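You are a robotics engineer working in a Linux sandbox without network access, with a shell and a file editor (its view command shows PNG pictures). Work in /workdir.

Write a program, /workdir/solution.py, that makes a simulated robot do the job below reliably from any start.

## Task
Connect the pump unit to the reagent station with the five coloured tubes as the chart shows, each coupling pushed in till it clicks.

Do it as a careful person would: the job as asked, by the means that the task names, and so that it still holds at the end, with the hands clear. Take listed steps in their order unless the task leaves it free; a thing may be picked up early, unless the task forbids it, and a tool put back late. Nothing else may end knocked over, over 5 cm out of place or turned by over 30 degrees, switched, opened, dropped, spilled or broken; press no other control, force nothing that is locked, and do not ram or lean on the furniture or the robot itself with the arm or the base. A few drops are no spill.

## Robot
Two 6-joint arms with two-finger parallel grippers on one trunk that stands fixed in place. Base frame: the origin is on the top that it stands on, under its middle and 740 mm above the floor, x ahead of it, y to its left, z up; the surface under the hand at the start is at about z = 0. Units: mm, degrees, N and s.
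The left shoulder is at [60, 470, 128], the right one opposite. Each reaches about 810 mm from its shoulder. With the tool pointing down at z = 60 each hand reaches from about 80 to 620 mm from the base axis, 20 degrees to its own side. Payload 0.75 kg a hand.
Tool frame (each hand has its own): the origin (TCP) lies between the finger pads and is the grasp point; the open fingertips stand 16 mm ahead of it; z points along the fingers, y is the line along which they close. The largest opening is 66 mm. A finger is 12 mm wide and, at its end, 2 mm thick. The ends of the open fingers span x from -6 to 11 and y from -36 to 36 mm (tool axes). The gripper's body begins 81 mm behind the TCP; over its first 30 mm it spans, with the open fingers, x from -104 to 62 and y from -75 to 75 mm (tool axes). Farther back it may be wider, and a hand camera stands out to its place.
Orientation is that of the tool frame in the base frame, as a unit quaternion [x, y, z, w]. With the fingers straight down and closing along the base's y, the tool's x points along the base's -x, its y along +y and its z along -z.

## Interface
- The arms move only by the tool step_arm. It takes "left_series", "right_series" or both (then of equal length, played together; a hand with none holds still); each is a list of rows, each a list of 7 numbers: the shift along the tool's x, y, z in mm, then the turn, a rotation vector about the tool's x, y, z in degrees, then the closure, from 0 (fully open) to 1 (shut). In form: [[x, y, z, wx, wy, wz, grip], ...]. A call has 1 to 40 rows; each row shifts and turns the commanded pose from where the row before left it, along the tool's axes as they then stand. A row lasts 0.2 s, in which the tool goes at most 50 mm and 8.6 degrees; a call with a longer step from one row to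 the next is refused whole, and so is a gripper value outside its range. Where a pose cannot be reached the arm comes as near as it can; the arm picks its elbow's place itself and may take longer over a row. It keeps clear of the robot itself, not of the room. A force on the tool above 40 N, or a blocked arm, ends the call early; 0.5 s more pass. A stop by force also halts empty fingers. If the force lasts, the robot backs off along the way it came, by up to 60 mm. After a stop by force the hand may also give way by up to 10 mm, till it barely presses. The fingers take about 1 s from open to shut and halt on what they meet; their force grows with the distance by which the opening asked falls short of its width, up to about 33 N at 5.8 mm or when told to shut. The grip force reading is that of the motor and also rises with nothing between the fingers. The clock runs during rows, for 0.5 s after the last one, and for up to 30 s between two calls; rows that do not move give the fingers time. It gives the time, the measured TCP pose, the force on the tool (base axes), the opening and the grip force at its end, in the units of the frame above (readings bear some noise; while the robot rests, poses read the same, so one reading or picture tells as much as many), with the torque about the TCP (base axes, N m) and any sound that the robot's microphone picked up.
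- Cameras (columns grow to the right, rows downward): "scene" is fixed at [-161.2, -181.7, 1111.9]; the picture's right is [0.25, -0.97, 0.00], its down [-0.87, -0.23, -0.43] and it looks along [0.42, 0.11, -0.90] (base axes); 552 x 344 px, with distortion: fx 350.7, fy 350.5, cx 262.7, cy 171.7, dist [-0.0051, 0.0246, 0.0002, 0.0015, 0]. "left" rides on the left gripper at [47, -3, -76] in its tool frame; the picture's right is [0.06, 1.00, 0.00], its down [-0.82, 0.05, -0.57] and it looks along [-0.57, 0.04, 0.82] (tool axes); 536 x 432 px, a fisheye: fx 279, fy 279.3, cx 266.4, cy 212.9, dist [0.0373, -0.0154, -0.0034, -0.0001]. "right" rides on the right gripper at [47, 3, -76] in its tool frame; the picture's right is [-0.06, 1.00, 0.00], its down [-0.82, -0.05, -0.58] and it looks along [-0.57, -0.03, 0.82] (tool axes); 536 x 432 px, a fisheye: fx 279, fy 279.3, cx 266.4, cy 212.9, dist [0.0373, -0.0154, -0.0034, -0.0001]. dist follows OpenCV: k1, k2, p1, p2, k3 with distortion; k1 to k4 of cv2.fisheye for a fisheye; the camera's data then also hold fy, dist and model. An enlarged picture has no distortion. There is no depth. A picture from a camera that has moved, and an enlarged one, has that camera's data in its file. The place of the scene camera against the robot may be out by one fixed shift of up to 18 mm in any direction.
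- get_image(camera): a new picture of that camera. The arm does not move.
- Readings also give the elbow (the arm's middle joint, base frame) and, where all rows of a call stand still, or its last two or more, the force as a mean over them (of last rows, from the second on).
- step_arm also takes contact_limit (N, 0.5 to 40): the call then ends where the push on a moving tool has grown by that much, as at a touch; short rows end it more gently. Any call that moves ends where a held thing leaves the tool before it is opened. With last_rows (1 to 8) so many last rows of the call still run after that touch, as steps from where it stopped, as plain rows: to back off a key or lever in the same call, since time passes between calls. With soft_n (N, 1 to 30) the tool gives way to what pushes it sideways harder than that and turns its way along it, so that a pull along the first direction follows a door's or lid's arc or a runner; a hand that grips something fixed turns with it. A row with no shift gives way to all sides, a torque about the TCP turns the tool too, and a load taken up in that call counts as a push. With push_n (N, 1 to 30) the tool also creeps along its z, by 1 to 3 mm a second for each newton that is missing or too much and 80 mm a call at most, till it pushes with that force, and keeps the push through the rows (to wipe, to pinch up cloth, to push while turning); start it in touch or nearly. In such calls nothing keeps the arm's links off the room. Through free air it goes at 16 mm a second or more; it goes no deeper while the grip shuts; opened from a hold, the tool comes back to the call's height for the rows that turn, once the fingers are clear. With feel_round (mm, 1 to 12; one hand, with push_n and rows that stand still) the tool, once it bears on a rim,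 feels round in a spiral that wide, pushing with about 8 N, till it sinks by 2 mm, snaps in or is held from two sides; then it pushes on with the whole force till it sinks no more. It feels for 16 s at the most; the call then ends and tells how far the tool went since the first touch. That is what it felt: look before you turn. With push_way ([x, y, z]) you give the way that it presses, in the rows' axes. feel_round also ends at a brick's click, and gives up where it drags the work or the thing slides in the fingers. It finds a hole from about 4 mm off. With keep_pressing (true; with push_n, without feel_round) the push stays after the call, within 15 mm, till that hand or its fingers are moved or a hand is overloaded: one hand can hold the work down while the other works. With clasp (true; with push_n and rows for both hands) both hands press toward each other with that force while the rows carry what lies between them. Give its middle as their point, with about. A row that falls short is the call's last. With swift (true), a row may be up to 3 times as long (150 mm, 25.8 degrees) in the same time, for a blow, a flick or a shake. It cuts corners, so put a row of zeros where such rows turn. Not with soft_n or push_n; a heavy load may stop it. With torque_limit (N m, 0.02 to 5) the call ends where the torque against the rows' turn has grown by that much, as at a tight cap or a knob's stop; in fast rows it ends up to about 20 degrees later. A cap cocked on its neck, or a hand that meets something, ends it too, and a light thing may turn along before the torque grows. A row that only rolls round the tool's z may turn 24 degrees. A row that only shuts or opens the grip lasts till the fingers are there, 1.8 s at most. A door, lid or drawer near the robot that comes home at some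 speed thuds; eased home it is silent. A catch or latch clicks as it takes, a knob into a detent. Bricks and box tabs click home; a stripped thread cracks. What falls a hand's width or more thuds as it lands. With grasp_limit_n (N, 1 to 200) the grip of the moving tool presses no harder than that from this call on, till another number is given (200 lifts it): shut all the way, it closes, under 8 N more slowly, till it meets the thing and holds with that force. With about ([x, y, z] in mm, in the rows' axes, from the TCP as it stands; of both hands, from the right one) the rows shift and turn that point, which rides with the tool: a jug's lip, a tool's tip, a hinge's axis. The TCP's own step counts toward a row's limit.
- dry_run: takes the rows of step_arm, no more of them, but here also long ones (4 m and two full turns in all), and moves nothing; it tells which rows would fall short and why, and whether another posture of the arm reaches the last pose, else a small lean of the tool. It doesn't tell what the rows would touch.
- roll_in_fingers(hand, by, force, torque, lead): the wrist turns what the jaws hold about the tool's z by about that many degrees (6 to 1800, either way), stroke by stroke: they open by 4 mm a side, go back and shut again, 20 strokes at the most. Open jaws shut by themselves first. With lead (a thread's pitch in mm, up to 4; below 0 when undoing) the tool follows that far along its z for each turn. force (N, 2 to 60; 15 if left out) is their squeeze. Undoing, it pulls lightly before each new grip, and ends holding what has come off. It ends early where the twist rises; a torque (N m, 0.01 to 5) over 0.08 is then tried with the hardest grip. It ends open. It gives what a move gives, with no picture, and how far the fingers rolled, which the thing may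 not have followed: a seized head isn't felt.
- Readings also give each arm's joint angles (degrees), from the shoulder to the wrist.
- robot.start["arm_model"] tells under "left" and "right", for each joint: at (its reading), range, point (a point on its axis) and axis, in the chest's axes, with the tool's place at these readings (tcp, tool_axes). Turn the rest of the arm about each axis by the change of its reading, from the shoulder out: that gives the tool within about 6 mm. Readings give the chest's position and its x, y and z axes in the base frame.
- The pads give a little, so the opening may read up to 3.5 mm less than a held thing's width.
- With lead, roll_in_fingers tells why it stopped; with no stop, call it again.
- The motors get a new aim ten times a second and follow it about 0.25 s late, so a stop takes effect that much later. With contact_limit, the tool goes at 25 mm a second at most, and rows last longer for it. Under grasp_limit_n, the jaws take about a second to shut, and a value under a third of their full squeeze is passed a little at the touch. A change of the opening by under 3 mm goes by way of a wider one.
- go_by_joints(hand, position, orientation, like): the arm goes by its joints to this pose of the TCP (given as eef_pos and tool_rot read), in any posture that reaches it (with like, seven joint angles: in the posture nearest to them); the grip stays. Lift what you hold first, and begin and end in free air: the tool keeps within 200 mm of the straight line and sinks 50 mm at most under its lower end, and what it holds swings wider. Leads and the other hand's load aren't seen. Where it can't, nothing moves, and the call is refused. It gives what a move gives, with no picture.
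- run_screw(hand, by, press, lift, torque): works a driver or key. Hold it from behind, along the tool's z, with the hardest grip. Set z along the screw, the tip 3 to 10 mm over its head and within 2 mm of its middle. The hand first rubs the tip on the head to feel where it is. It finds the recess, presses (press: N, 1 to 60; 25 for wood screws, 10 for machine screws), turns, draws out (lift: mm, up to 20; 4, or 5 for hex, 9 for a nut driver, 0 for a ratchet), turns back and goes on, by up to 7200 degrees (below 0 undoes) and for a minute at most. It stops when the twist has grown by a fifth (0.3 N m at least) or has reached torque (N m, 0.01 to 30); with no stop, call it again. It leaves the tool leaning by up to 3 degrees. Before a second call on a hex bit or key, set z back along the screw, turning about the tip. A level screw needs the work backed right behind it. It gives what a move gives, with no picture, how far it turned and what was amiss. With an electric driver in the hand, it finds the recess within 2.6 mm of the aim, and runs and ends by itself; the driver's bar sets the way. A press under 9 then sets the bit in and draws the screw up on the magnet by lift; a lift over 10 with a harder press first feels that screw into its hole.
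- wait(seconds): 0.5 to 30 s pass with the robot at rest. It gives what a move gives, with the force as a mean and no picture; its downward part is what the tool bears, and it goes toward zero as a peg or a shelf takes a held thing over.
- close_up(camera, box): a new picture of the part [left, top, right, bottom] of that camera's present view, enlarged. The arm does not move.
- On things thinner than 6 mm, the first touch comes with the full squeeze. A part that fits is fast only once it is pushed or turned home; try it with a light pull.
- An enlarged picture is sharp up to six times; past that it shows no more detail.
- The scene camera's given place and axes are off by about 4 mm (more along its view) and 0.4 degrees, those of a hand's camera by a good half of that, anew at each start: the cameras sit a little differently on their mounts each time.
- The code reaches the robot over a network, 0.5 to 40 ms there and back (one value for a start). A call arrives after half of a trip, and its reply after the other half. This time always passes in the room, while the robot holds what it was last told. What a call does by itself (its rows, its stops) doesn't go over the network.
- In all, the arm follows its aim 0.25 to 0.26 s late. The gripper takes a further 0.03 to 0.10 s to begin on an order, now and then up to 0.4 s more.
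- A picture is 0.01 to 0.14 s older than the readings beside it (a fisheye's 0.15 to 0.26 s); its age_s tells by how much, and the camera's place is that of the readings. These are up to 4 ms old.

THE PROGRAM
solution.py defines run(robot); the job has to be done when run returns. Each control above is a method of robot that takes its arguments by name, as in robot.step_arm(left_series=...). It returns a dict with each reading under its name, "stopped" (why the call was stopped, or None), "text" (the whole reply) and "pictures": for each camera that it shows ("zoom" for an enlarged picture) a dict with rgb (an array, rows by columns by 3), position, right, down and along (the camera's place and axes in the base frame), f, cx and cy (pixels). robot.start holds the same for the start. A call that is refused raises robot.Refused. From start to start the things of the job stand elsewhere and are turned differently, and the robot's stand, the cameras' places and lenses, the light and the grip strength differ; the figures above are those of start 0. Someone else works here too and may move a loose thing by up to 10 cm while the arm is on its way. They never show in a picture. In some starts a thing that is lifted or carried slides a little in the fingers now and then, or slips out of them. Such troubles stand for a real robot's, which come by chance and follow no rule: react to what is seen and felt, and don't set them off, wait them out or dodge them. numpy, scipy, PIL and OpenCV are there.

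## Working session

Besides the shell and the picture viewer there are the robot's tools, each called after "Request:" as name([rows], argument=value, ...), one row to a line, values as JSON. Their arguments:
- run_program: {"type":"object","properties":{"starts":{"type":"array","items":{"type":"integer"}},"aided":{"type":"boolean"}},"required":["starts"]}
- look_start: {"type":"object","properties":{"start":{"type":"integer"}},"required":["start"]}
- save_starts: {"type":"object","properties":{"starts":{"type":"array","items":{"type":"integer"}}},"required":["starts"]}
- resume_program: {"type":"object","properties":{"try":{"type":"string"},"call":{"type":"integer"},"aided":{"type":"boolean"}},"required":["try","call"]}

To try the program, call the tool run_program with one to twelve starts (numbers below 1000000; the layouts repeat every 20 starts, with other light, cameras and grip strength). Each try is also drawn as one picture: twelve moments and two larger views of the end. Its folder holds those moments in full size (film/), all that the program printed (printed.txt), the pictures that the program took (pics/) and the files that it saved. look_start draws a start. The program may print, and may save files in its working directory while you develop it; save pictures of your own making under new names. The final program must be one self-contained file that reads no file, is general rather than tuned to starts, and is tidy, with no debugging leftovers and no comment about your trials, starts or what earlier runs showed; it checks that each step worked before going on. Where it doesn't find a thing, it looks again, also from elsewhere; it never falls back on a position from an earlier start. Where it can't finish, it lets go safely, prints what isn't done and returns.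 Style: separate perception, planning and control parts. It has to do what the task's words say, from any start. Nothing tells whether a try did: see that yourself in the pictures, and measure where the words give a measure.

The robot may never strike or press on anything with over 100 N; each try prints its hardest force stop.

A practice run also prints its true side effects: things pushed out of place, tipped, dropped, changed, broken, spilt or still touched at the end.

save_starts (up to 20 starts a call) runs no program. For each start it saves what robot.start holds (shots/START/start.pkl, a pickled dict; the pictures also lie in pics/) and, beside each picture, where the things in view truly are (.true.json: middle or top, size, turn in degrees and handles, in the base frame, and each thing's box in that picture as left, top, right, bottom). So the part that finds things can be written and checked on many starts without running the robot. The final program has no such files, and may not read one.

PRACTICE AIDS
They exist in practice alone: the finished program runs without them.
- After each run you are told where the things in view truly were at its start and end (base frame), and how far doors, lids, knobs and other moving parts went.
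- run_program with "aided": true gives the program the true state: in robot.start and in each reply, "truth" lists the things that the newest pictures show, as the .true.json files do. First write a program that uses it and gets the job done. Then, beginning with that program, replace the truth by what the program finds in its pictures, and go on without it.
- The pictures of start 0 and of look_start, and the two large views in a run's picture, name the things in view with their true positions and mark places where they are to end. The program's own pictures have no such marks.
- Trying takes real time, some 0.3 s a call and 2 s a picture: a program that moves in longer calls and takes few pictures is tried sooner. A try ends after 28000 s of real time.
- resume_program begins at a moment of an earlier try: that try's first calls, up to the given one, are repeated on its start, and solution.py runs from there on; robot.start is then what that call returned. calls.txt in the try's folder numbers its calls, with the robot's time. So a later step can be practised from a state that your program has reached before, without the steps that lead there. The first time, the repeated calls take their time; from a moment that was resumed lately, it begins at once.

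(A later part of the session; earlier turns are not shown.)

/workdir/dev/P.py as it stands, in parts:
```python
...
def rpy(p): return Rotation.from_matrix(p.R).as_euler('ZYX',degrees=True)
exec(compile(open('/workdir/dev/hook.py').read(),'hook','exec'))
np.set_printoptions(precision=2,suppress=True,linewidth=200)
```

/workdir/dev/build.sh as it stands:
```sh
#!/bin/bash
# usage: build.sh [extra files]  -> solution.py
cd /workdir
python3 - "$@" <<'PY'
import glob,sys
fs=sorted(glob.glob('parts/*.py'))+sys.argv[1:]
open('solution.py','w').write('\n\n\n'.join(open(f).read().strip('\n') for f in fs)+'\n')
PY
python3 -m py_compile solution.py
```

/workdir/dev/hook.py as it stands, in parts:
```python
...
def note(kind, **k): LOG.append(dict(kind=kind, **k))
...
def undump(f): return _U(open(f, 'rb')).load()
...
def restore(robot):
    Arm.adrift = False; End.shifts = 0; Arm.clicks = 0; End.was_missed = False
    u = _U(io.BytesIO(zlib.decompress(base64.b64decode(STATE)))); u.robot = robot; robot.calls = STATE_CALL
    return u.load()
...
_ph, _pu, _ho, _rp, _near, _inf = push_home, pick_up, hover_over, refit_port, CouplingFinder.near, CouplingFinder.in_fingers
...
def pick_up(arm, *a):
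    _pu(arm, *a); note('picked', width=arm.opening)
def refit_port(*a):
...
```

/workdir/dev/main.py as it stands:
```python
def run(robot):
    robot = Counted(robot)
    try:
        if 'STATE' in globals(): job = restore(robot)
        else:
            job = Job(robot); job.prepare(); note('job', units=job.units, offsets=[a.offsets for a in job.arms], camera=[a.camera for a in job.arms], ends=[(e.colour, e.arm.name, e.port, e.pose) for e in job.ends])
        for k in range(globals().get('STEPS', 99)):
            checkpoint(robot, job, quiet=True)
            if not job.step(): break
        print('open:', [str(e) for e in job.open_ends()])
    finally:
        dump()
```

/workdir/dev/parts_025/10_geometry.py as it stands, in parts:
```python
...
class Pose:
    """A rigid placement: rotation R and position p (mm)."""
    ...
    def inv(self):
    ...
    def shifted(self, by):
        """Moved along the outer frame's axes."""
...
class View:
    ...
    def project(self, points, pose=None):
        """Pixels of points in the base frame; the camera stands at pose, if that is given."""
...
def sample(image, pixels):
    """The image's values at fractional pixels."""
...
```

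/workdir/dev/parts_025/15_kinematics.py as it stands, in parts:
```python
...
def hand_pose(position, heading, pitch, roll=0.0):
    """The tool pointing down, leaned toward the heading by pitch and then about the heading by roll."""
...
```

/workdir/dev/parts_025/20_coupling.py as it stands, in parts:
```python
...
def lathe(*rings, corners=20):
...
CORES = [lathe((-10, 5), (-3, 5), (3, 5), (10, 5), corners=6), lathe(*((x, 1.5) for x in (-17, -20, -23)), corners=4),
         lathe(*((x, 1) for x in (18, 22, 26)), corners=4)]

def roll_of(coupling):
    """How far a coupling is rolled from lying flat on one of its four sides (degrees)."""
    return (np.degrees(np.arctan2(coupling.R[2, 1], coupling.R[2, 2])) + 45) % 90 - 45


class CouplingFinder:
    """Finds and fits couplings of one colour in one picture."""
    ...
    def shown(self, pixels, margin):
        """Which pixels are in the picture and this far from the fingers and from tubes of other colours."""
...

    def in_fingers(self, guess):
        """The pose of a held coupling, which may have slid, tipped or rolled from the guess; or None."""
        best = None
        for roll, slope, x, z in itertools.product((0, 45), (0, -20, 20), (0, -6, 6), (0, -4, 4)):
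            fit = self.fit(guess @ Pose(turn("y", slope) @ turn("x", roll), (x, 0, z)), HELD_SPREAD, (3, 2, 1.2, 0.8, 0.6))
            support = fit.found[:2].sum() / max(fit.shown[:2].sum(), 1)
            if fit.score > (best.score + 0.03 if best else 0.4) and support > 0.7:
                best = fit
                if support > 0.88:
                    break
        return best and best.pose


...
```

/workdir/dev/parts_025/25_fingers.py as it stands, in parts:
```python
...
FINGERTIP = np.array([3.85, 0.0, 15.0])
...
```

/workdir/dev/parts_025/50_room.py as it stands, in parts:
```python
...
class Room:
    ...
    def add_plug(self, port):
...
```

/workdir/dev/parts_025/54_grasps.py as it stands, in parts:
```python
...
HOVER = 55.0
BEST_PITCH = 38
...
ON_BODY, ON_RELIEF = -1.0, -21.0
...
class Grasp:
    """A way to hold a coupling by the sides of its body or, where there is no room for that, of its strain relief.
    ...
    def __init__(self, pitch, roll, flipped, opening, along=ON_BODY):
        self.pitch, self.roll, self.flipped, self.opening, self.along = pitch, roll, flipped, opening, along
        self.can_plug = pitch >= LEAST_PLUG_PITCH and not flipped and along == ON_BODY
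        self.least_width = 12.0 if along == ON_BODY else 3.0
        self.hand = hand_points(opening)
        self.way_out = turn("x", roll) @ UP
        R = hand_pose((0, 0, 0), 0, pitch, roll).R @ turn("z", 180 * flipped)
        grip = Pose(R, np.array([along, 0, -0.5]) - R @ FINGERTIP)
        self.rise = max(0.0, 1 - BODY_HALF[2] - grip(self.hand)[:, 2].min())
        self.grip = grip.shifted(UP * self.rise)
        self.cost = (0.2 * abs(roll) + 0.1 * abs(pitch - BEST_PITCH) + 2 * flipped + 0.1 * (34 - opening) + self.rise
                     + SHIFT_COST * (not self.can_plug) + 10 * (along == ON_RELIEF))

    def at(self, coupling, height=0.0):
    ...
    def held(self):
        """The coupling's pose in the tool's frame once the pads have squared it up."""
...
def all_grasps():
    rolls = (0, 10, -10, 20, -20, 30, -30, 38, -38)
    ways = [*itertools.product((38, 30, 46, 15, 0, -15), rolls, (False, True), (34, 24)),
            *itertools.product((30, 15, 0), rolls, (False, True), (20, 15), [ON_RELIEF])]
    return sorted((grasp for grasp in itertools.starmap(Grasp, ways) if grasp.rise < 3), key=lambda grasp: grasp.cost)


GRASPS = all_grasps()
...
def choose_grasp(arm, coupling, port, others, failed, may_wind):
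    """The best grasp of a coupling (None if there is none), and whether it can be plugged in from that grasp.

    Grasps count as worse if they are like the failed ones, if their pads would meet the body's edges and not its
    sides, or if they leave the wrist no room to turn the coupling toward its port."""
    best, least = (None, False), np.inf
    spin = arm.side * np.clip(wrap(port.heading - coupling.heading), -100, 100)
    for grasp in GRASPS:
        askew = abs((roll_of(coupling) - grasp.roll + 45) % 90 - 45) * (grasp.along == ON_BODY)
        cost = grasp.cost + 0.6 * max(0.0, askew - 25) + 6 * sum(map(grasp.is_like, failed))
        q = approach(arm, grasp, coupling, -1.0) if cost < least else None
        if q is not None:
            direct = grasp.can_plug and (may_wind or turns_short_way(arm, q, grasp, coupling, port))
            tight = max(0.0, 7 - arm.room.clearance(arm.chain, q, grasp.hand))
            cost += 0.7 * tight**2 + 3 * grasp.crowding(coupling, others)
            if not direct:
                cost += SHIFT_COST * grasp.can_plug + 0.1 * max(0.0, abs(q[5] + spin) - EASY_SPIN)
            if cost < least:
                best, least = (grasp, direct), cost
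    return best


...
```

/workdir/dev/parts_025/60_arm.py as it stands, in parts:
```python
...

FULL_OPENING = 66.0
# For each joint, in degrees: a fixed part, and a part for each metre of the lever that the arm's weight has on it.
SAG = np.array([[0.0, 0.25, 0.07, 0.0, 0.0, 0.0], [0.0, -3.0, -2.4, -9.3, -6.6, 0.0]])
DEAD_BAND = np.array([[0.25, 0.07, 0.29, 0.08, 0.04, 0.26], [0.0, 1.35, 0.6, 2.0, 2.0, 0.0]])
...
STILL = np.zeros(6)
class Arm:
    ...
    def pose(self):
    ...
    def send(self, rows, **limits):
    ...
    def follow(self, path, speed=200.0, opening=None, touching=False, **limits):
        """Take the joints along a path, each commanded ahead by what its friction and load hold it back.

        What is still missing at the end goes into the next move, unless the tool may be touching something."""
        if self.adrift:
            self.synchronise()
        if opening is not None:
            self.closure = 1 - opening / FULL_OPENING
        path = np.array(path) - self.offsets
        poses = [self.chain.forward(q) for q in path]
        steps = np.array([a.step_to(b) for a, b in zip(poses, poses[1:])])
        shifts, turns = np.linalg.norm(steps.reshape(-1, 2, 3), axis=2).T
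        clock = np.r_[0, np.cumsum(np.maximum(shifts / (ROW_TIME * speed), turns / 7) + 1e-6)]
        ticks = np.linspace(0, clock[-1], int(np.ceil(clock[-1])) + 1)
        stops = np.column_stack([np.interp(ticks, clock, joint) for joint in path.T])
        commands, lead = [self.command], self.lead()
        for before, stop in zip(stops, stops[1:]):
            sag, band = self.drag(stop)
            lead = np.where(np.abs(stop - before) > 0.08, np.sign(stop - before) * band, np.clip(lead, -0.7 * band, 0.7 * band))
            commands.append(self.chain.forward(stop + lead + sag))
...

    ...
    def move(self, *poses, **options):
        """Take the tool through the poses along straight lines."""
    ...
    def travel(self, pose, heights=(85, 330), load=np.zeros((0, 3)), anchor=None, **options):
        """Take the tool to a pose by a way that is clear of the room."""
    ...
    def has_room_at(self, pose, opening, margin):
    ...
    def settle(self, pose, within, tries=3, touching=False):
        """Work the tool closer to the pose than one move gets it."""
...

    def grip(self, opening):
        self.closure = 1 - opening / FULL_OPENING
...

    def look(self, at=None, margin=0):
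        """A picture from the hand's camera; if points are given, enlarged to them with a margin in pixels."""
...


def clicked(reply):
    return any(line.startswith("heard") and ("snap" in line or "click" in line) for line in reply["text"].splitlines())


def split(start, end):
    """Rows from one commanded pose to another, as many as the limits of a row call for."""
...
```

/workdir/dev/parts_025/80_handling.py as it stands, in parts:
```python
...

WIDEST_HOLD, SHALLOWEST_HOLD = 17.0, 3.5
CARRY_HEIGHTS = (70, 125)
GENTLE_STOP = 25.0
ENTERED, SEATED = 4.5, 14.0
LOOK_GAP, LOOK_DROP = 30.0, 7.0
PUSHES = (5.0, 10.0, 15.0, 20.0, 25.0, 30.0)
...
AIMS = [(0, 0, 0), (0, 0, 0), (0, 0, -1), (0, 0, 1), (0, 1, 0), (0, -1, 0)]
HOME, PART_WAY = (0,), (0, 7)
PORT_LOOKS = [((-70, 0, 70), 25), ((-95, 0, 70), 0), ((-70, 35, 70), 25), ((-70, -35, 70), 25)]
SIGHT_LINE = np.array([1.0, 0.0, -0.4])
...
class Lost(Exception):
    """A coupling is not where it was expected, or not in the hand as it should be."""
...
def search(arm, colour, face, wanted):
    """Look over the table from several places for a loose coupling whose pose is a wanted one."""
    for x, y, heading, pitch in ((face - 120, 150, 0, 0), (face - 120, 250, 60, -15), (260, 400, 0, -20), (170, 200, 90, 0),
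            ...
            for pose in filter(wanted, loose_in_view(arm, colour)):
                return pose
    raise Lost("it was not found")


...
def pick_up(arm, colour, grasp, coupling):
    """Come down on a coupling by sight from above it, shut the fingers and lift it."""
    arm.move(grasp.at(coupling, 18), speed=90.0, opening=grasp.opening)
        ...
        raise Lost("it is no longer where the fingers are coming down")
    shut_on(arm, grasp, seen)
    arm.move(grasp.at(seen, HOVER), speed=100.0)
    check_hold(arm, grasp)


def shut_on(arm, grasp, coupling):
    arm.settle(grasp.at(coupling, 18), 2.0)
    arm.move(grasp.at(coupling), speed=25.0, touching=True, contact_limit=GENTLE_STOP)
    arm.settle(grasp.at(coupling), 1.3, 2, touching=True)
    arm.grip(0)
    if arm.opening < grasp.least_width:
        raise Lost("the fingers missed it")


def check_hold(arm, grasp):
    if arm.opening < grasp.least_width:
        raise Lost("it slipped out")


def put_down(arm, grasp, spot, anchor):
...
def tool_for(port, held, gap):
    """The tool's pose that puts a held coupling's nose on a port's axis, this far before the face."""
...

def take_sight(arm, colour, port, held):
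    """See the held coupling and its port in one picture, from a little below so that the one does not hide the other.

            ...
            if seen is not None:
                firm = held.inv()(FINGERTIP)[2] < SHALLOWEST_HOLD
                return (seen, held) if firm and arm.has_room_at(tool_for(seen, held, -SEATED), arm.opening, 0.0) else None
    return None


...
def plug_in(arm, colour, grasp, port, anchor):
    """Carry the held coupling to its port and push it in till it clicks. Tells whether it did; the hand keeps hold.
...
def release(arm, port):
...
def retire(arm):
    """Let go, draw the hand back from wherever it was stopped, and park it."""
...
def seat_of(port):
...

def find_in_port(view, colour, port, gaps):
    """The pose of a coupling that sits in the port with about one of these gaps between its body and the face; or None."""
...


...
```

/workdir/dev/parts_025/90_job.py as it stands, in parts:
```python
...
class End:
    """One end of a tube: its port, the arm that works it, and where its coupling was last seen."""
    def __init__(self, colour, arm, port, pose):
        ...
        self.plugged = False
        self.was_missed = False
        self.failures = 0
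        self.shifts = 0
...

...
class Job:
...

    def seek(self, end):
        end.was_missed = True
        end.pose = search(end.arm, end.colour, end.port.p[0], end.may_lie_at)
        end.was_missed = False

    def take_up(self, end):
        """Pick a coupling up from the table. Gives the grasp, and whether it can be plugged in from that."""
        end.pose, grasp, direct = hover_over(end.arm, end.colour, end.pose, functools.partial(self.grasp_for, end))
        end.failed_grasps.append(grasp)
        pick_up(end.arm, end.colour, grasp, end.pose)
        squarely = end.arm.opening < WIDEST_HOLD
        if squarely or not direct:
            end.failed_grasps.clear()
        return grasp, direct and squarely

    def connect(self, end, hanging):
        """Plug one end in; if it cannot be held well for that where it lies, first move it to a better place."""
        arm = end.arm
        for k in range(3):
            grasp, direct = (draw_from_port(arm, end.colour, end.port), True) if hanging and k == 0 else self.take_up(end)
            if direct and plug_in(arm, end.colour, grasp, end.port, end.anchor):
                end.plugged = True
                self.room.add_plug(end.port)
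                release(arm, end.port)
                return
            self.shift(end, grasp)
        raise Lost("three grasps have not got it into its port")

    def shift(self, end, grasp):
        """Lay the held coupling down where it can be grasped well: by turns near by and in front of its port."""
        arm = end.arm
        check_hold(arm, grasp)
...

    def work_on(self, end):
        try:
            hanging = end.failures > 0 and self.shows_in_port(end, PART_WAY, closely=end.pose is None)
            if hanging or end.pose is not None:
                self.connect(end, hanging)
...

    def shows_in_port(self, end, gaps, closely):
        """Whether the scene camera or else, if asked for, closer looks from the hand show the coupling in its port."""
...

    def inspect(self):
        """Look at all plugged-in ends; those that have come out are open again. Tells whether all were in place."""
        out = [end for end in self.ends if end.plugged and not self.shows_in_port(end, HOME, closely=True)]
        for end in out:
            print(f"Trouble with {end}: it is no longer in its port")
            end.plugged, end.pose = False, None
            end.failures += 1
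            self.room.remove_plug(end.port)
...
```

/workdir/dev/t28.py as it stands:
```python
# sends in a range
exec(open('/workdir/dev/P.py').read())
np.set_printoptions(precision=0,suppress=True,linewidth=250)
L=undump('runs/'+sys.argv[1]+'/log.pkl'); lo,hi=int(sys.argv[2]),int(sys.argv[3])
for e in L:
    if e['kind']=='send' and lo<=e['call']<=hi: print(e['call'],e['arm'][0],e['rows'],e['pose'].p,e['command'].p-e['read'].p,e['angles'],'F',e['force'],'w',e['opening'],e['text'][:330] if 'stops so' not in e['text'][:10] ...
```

```bash
cd /workdir && python3 - <<'EOF'
def sub(p, old, new):
    s=open(p).read(); assert s.count(old)==1,(p,old,s.count(old)); open(p,'w').write(s.replace(old,new))
def between(p, a, b, new):
    s=open(p).read(); i=s.index(a); j=s.index(b,i) if b else len(s); open(p,'w').write(s[:i]+new+s[j:])
A='parts/60_arm.py'; H='parts/80_handling.py'; J='parts/90_job.py'; G='parts/54_grasps.py'; C='parts/20_coupling.py'
between(A,"    def grip(self, opening):","    def look(",'''    def grip(self, opening, force=ANY_FORCE):
        self.closure = closure_for(opening)
        self.send([STILL] * 3, grasp_limit_n=force)

''')
sub(A,"            self.closure = 1 - opening / FULL_OPENING\n","            self.closure = closure_for(opening)\n")
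sub(A,"def clicked(reply):","def closure_for(opening):\n    return max(0.0, 1 - opening / FULL_OPENING)\n\n\ndef clicked(reply):")
sub(A,"FULL_OPENING = 66.0\n","FULL_OPENING = 66.0\nANY_FORCE = 200.0\n")
between(H,"    shut_on(arm, grasp, seen)\n","def check_hold",'''    shut_on(arm, grasp, seen)
    arm.move(grasp.at(seen, 15), speed=60.0)
    arm.grip(0)
    arm.move(grasp.at(seen, HOVER), speed=100.0)
    check_hold(arm, grasp)


def shut_on(arm, grasp, coupling):
    """Come down as far as the fingers can, and shut them lightly, as a tube might wedge itself under their tips."""
    arm.settle(grasp.at(coupling, 18), 2.0)
    with contextlib.suppress(Blocked):
        arm.move(grasp.at(coupling), speed=25.0, touching=True, contact_limit=GENTLE_STOP)
        arm.settle(grasp.at(coupling), 1.3, 2, touching=True)
    arm.grip(0, LIGHT_GRIP)
    if arm.opening < grasp.least_width:
        raise Lost("the fingers missed it")


''')
sub(H,"GENTLE_STOP = 25.0\n","GENTLE_STOP = 25.0\nLIGHT_GRIP = 10.0\n")
sub(H,"HOME, PART_WAY = (0,), (0, 7)\n","")
sub(H,"WIDEST_HOLD, SHALLOWEST_HOLD = 17.0, 3.5","WIDEST_HOLD, SHALLOWEST_HOLD = 17.0, 3.5")
sub(H,'''                firm = held.inv()(FINGERTIP)[2] < SHALLOWEST_HOLD
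                return (seen, held) if firm and arm.has_room_at(tool_for(seen, held, -SEATED), arm.opening, 0.0) else None
''','''                return (seen, held) if can_push(arm, seen, held) else None
''')
sub(H,"def take_sight(",'''def can_push(arm, port, held):
    """Whether a coupling sits deep and straight enough in the fingers, and leaves the hand room, to be pushed home."""
    pitch = np.degrees(np.arcsin(held.R[2, 0]))
    firm = held.inv()(FINGERTIP)[2] < SHALLOWEST_HOLD and abs(pitch - BEST_PITCH) < 16
    return firm and arm.has_room_at(tool_for(port, held, -SEATED), arm.opening, 0.0)


def take_sight(''')
between(H,"def find_in_port(",None,'''def is_in_port(view, colour, port):
    return CouplingFinder(view, colour).fills(seat_of(port))


def look_at_port(arm, colour, port):
    """Whether the hand's camera shows the coupling in the port from any of several places."""
    for position, pitch in PORT_LOOKS:
        with contextlib.suppress(Blocked):
            arm.travel(port @ hand_pose(position, 0, pitch), opening=FULL_OPENING)
            if is_in_port(arm.look(seat_of(port).p, 70), colour, port):
                return True
    return False


def draw_from_port(arm, port):
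    """Grasp a coupling that hangs in its port without being fast, and draw it out. Gives the grasp."""
    coupling, grasp = seat_of(port) @ Pose(None, (-5, 0, 0)), Grasp(BEST_PITCH, 0, False, 34)
    arm.travel(grasp.at(coupling, 25), opening=grasp.opening)
    shut_on(arm, grasp, coupling)
    arm.grip(0)
    arm.move(arm.pose.shifted(-25 * port.R[:, 0]), speed=25.0, touching=True, contact_limit=GENTLE_STOP)
    check_hold(arm, grasp)
    return grasp
''')
sub(C,"    def in_fingers(self",'''    def fills(self, pose):
        """Whether the colour fills the rear of a coupling at about this pose, where it stands clear of a port's dark ring."""
        for dy, dz in itertools.product((0, -3, 3), repeat=2):
            pixels = self.view.project(pose(REAR + (0, dy, dz)))
            tints = sample(self.tint, pixels)[self.shown(pixels, 0), 0]
            if (tints > 0.45).sum() > 0.88 * max(len(tints), len(REAR) / 2):
                return True
        return False

    def in_fingers(self''')
sub(C,"\n\n\ndef roll_of","\nREAR = np.vstack([lathe(*itertools.product((-12, -8, -4), (2.5, 5.5)), corners=8), CORES[1]])\n\n\ndef roll_of")
between(J,"    def connect(self","    def shift(",'''    def connect(self, end, hanging):
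        """Plug one end in; if it cannot be held well for that where it lies, first move it to a better place."""
        arm = end.arm
        for k in range(3):
            grasp, direct = (draw_from_port(arm, end.port), True) if hanging and k == 0 else self.take_up(end)
            end.may_hang = direct
            if direct and plug_in(arm, end.colour, grasp, end.port, end.anchor):
                end.plugged = True
                self.room.add_plug(end.port)
                release(arm, end.port)
                return
            self.shift(end, grasp)
            end.may_hang = False
        raise Lost("three grasps have not got it into its port")

''')
between(J,"    def seek(self","    def take_up",'''    def seek(self, end):
        end.pose = search(end.arm, end.colour, end.port.p[0], end.may_lie_at)
        end.was_missed = end.may_hang = end.pose is None
        if end.was_missed:
            raise Lost("it was not found")

''')
sub(H,'''                return pose
    raise Lost("it was not found")''','''                return pose
    return None''')
sub(H,'whose pose is a wanted one."""','whose pose is a wanted one. Gives that pose, or None."""')
sub(J,"            hanging = end.failures > 0 and self.shows_in_port(end, PART_WAY, closely=end.pose is None)\n",
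      "            hanging, end.may_hang = end.may_hang and self.shows_in_port(end), False\n")
between(J,"    def shows_in_port(","    def inspect(",'''    def shows_in_port(self, end):
        """Whether the scene camera, or else a closer look from the hand, shows the coupling in its port."""
        view = self.overhead.look(end.port([(x, y, 0) for x in (-110, 70) for y in (-90, 90)]))
        if is_in_port(view, end.colour, end.port):
            return True
        seen = look_at_port(end.arm, end.colour, end.port)
        retire(end.arm)
        return seen

''')
sub(J,"self.shows_in_port(end, HOME, closely=True)","self.shows_in_port(end)")
sub(J,"        self.was_missed = False\n        self.failures","        self.may_hang = False\n        self.was_missed = False\n        self.failures")
sub(J,"            end.plugged, end.pose = False, None\n","            end.plugged, end.may_hang, end.pose = False, False, None\n")
sub('dev/hook.py',"End.was_missed = False","End.was_missed = False; End.may_hang = False")
sub(G,"(38, 30, 46, 15, 0, -15)","(38, 30, 15, 0, -15)")
sub(G,"cost = grasp.cost + 0.6 * max(0.0, askew - 25)","cost = grasp.cost + 0.3 * max(0.0, askew - 12) + 0.3 * max(0.0, askew - 25)")
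EOF
python3 - <<'EOF'
exec(open('/workdir/dev/P.py').read())
for g in GRASPS[:3]+[Grasp(30,0,False,25)]: print(g.pitch, np.degrees(np.arcsin(g.held().R[2,0])), g.held().inv()(FINGERTIP))
EOF
ls runs/025_start137/ck_1*; dev/state.sh runs/025_start137 195; dev/build.sh dev/hook.py dev/state.py dev/steps.py dev/main.py
```

```text
38 38.00000000000001 [-1.   0.  -0.5]
30 29.999999999999996 [-1.   0.  -0.5]
38 38.00000000000001 [-1.   0.  -0.5]
30 29.999999999999996 [-1.   0.  -0.5]
runs/025_start137/ck_118.pkl
runs/025_start137/ck_161.pkl
runs/025_start137/ck_195.pkl
```

Request:
resume_program(try="025_start137", call=195)

```text
start 137: the program ran to its end; ended at 357 s after 20 calls; force stops 0; side effects: none; picture: runs/026_start137/film.png
truly, at the start (base frame, mm): blue tube middle [204.0, 33.0, 3.0]; blue coupling middle [160.0, 318.0, 8.0], turned -81.0 degrees; blue coupling middle [248.0, -252.0, 8.0], turned -89.0 degrees; green tube middle [171.0, -120.0, 3.0]; green coupling middle [154.0, 167.0, 8.0], turned -58.0 degrees; green coupling middle [189.0, -408.0, 8.0], turned -66.0 degrees; red tube middle [297.0, -99.0, 3.0]; red coupling middle [285.0, 188.0, 8.0], turned 11.0 degrees; red coupling middle [323.0, -384.0, 8.0], turned 151.0 degrees; yellow tube middle [113.0, 3.0, 3.0]; yellow coupling middle [82.0, 290.0, 8.0], turned -58.0 degrees; yellow coupling middle [145.0, -283.0, 8.0], turned -100.0 degrees; black tube middle [331.0, 14.0, 3.0]; black coupling middle [339.0, 302.0, 8.0], turned 42.0 degrees; black coupling middle [337.0, -273.0, 8.0], turned 116.0 degrees
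truly, at the end (base frame, mm): blue tube middle [191.0, 25.0, 3.0]; blue coupling middle [161.0, 311.0, 8.0], turned 70.0 degrees; blue coupling middle [253.0, -254.0, 8.0], turned -140.0 degrees; green tube middle [150.0, -124.0, 3.0]; green coupling middle [154.0, 161.0, 8.0], turned -24.0 degrees; green coupling middle [189.0, -408.0, 8.0], turned -37.0 degrees; red tube middle [208.0, -108.0, 29.0]; red coupling middle [348.0, 2.0, 60.0], turned -85.0 degrees; red coupling middle [348.0, -210.0, 60.0], turned 159.0 degrees; yellow tube middle [113.0, 3.0, 3.0]; yellow coupling middle [82.0, 290.0, 8.0], turned -57.0 degrees; yellow coupling middle [145.0, -283.0, 8.0], turned -94.0 degrees; black tube middle [235.0, -130.0, 27.0]; black coupling middle [348.0, 56.0, 60.0], turned -123.0 degrees; black coupling middle [348.0, -318.0, 60.0], turned 110.0 degrees
Trouble with the blue coupling for the station: it slipped out
open: ['the green coupling for the pump', 'the green coupling for the station', 'the yellow coupling for the pump', 'the yellow coupling for the station', 'the blue coupling for the pump', 'the blue coupling for the station']
```

```bash
cd /workdir && python3 dev/t28.py 026_start137 195 210 | cut -c1-200; grep -E "^20[0-9] " runs/026_start137/calls.txt; python3 dev/pick.py 2 500 026_start137:197,199
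```

```text
196 r 13 [ 231. -239.   77.] [2. 4. 5.] [ 70.  12. 113. -26.  84. 147.] F [-0. -4. -0.] w 34.1 
198 r 4 [ 232. -238.   42.] [ 0. -1.  1.] [ 70.  17. 115. -26.  78. 149.] F [0. 1. 2.] w 34.1 
200 r 5 [ 233. -237.   25.] [-2. -1. -1.] [ 71.  19. 116. -27.  75. 151.] F [2. 2. 2.] w 33.9 
201 r 2 [ 232. -237.   24.] [-2. -1. -0.] [ 71.  19. 116. -27.  75. 151.] F [0. 1. 3.] w 33.9 
202 r 2 [ 232. -238.   24.] [-2. -0.  0.] [ 71.  19. 116. -27.  75. 150.] F [1. 1. 2.] w 33.9 
203 r 3 [ 231. -238.   23.] [-1.  0.  1.] [ 71.  19. 116. -27.  75. 150.] F [0. 2. 5.] w 18.7 
204 r 3 [ 231. -238.   38.] [2. 5. 9.] [ 71.  17. 115. -26.  77. 149.] F [-0. -0. -3.] w 18.3 
205 r 3 [ 231. -238.   38.] [2. 5. 8.] [ 71.  17. 115. -26.  77. 149.] F [-1. -0.  0.] w 3.2 heard: thud
206 r 3 [ 230. -237.   78.] [2. 4. 9.] [ 71.  13. 113. -26.  84. 146.] F [ 0. -0. -3.] w 3.2 
207 r 3 [ 230. -236.   79.] [2. 3. 8.] [ 71.  12. 113. -26.  84. 146.] F [ 1.  1. -3.] w 32.0 
208 r 4 [ 224. -220.  128.] [-1.  3.  9.] [ 73.  10. 105. -25.  94. 144.] F [ 0. -0. -4.] w 32.0 
209 r 13 [ 301. -469.  318.] [ 0. -3.  6.] [  0. -20.  93.  -1. 106.   1.] F [-3.  1. -4.] w 32.0 
200 338.9 s step_arm
201 339.8 s step_arm
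202 340.8 s step_arm
203 346.7 s step_arm
204 348.3 s step_arm
205 349.4 s step_arm
206 350.5 s step_arm
207 352.2 s step_arm
208 353.5 s step_arm
209 357.1 s step_arm
```

```bash
cd /workdir && python3 - <<'EOF'
def sub(p, old, new):
    s=open(p).read(); assert s.count(old)==1,(p,old,s.count(old)); open(p,'w').write(s.replace(old,new))
def between(p, a, b, new):
    s=open(p).read(); i=s.index(a); j=s.index(b,i) if b else len(s); open(p,'w').write(s[:i]+new+s[j:])
A='parts/60_arm.py'; H='parts/80_handling.py'; J='parts/90_job.py'; G='parts/54_grasps.py'
sub(H,'''    arm.move(grasp.at(seen, 15), speed=60.0)
    arm.grip(0)
    arm.move(grasp.at(seen, HOVER), speed=100.0)
    check_hold(arm, grasp)
''','''    arm.move(grasp.at(seen, HOVER), speed=80.0)
    square = arm.opening < grasp.most_width
    if square:
        arm.grip(0)
    check_hold(arm, grasp)
    return square
''')
sub(H,'''    """Come down on a coupling by sight from above it, shut the fingers and lift it."""''','''    """Come down on a coupling by sight from above it, shut the fingers and lift it. Tells whether it sits squarely in them.

    Only then do they squeeze hard: held by its edges or together with a tube, it would shoot out."""''')
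sub(H,"WIDEST_HOLD, SHALLOWEST_HOLD = 17.0, 3.5","SHALLOWEST_HOLD = 3.5")
sub(G,"        self.least_width = 12.0 if along == ON_BODY else 3.0\n","        self.least_width, self.most_width = (12.0, 17.5) if along == ON_BODY else (3.0, 10.5)\n")
sub(J,'''        pick_up(end.arm, end.colour, grasp, end.pose)
        squarely = end.arm.opening < WIDEST_HOLD
        if squarely or not direct:
            end.failed_grasps.clear()
        return grasp, direct and squarely
''','''        square = pick_up(end.arm, end.colour, grasp, end.pose)
        if square or not direct:
            end.failed_grasps.clear()
        return grasp, direct and square
''')
sub(G,"(False, True), (34, 24)),","(False, True), [25]),")
sub(G," + 0.1 * (34 - opening) + self.rise"," - 0.1 * opening + self.rise")
sub('dev/hook.py',"    _pu(arm, *a); note('picked', width=arm.opening)","    r = _pu(arm, *a); note('picked', width=arm.opening); return r")
EOF
sed -n '/^class Grasp/,/^GRASPS/p' parts/54_grasps.py | grep -n -E "cost|product"; dev/build.sh dev/hook.py dev/state.py dev/steps.py dev/main.py
```

```text
17:        self.cost = (0.2 * abs(roll) + 0.1 * abs(pitch - BEST_PITCH) + 2 * flipped - 0.1 * opening + self.rise
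36:    ways = [*itertools.product((38, 30, 15, 0, -15), rolls, (False, True), [25]),
37:            *itertools.product((30, 15, 0), rolls, (False, True), (20, 15), [ON_RELIEF])]
38:    return sorted((grasp for grasp in itertools.starmap(Grasp, ways) if grasp.rise < 3), key=lambda grasp: grasp.cost)
```

Request:
resume_program(try="025_start137", call=195)

```text
start 137: the program ran to its end; ended at 366 s after 33 calls; force stops 0; side effects: none; picture: runs/027_start137/film.png
truly, at the start (base frame, mm): blue tube middle [204.0, 33.0, 3.0]; blue coupling middle [160.0, 318.0, 8.0], turned -81.0 degrees; blue coupling middle [248.0, -252.0, 8.0], turned -89.0 degrees; green tube middle [171.0, -120.0, 3.0]; green coupling middle [154.0, 167.0, 8.0], turned -58.0 degrees; green coupling middle [189.0, -408.0, 8.0], turned -66.0 degrees; red tube middle [297.0, -99.0, 3.0]; red coupling middle [285.0, 188.0, 8.0], turned 11.0 degrees; red coupling middle [323.0, -384.0, 8.0], turned 151.0 degrees; yellow tube middle [113.0, 3.0, 3.0]; yellow coupling middle [82.0, 290.0, 8.0], turned -58.0 degrees; yellow coupling middle [145.0, -283.0, 8.0], turned -100.0 degrees; black tube middle [331.0, 14.0, 3.0]; black coupling middle [339.0, 302.0, 8.0], turned 42.0 degrees; black coupling middle [337.0, -273.0, 8.0], turned 116.0 degrees
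truly, at the end (base frame, mm): blue tube middle [199.0, 64.0, 13.0]; blue coupling middle [158.0, 338.0, 8.0], turned 25.0 degrees; blue coupling middle [348.0, -102.0, 60.0], turned -88.0 degrees; green tube middle [151.0, -124.0, 3.0]; green coupling middle [154.0, 162.0, 8.0], turned -21.0 degrees; green coupling middle [189.0, -408.0, 8.0], turned -35.0 degrees; red tube middle [230.0, -56.0, 32.0]; red coupling middle [348.0, 2.0, 60.0], turned -85.0 degrees; red coupling middle [348.0, -210.0, 60.0], turned 130.0 degrees; yellow tube middle [113.0, 3.0, 3.0]; yellow coupling middle [82.0, 290.0, 8.0], turned -57.0 degrees; yellow coupling middle [145.0, -283.0, 8.0], turned -94.0 degrees; black tube middle [237.0, -127.0, 28.0]; black coupling middle [348.0, 56.0, 60.0], turned -24.0 degrees; black coupling middle [348.0, -318.0, 60.0], turned 143.0 degrees
open: ['the green coupling for the pump', 'the green coupling for the station', 'the yellow coupling for the pump', 'the yellow coupling for the station', 'the blue coupling for the pump']
```

```bash
cd /workdir && cat parts/52_routes.py | head -60; cat > dev/t36.py <<'EOF'
exec(open('/workdir/dev/P.py').read())
np.set_printoptions(precision=0,suppress=True,linewidth=200)
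for run in sorted(sum((glob.glob(f'runs/{b}_*') for b in sys.argv[1:]),[])):
    prev=-99
    for e in undump(run+'/log.pkl'):
        if e['kind']=='send' and 'out of reach' in e['text']:
            if e['call']-prev>8: print(run[5:],e['call'],e['arm'][0],e['rows'],e['pose'].p,e['angles'],e['text'].split('(row')[1][:90])
            prev=e['call']
EOF
python3 dev/t36.py 018 023 025
```

```text
# ---------------------------------------------------------------- planning: ways for an arm

JOINT_MARGIN = 9.0
ROUTE_MARGIN = 10.0
LEASH = 490.0
LEVER = np.array([5.0, 6.0, 5.0, 2.0, 3.0, 1.0])


class Blocked(Exception):
    """A move cannot be made, or was stopped on its way."""


def postures(chain, pose):
    """The joint angles for a pose with the elbow up and the wrist bent down, or None."""
    wrist = pose((0, 0, -200)) - chain.points[0]
    swing = np.sign(chain.axes[0, 2]) * np.degrees(np.arctan2(wrist[1], wrist[0]))
    for spin in (0, 120, -120):
        q = chain.inverse(pose, (swing, 10, 110, 0, 70, spin))
        if q is not None:
            q = wrap(q)
            if q[4] > 12 and abs(q[3]) < 100 and chain.allows(q, JOINT_MARGIN):
                return q
    return None


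def straight(chain, q, pose):
    """Joint angles along the straight line from q to a pose, or None if the arm cannot follow it."""
    start, path = chain.forward(q), [q]
    step = start.step_to(pose)
    count = int(max(1, np.ceil(np.linalg.norm(step[:3]) / 15), np.ceil(np.linalg.norm(step[3:]) / 6)))
    for k in range(1, count + 1):
        q = chain.inverse(start.nudged(step * k / count), q)
        if q is None or not chain.allows(q, JOINT_MARGIN - 3) or np.abs(q - path[-1]).max() > 25:
            return None
        path.append(q)
    return path


def apart(a, b):
    """Roughly how far the arm moves between two sets of joint angles (mm)."""
    return np.linalg.norm((b - a) * LEVER)


def swept(a, b):
    """Joint angles along the even turn of all joints from a to b."""
    return list(np.linspace(a, b, int(np.ceil(apart(a, b) / 18)) + 2))


def join(chain, q, goal, free, stops):
    """A way from q to the goal through free joint angles, over two of the stops at the most; or None."""
    def leg(a, b):
        for path in (straight(chain, a, chain.forward(b)), swept(a, b)):
            if path and np.abs(path[-1] - b).max() < 1 and all(map(free, path)):
                return path
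        return None

    direct = leg(q, goal)
    if direct:
        return direct
    outs, backs = [], []
025_start137 256 r 5 [ 185. -396.   31.] [ 60.  -2. 145. -23.  69. 159.]  3: the arm would meet the robot's body; short by 4.0 mm and 0.0 degrees) | stops so far: 
```

```bash
cd /workdir && dev/build.sh dev/hook.py dev/main.py && cp -r parts dev/parts_028
```

```text
(no output)
```

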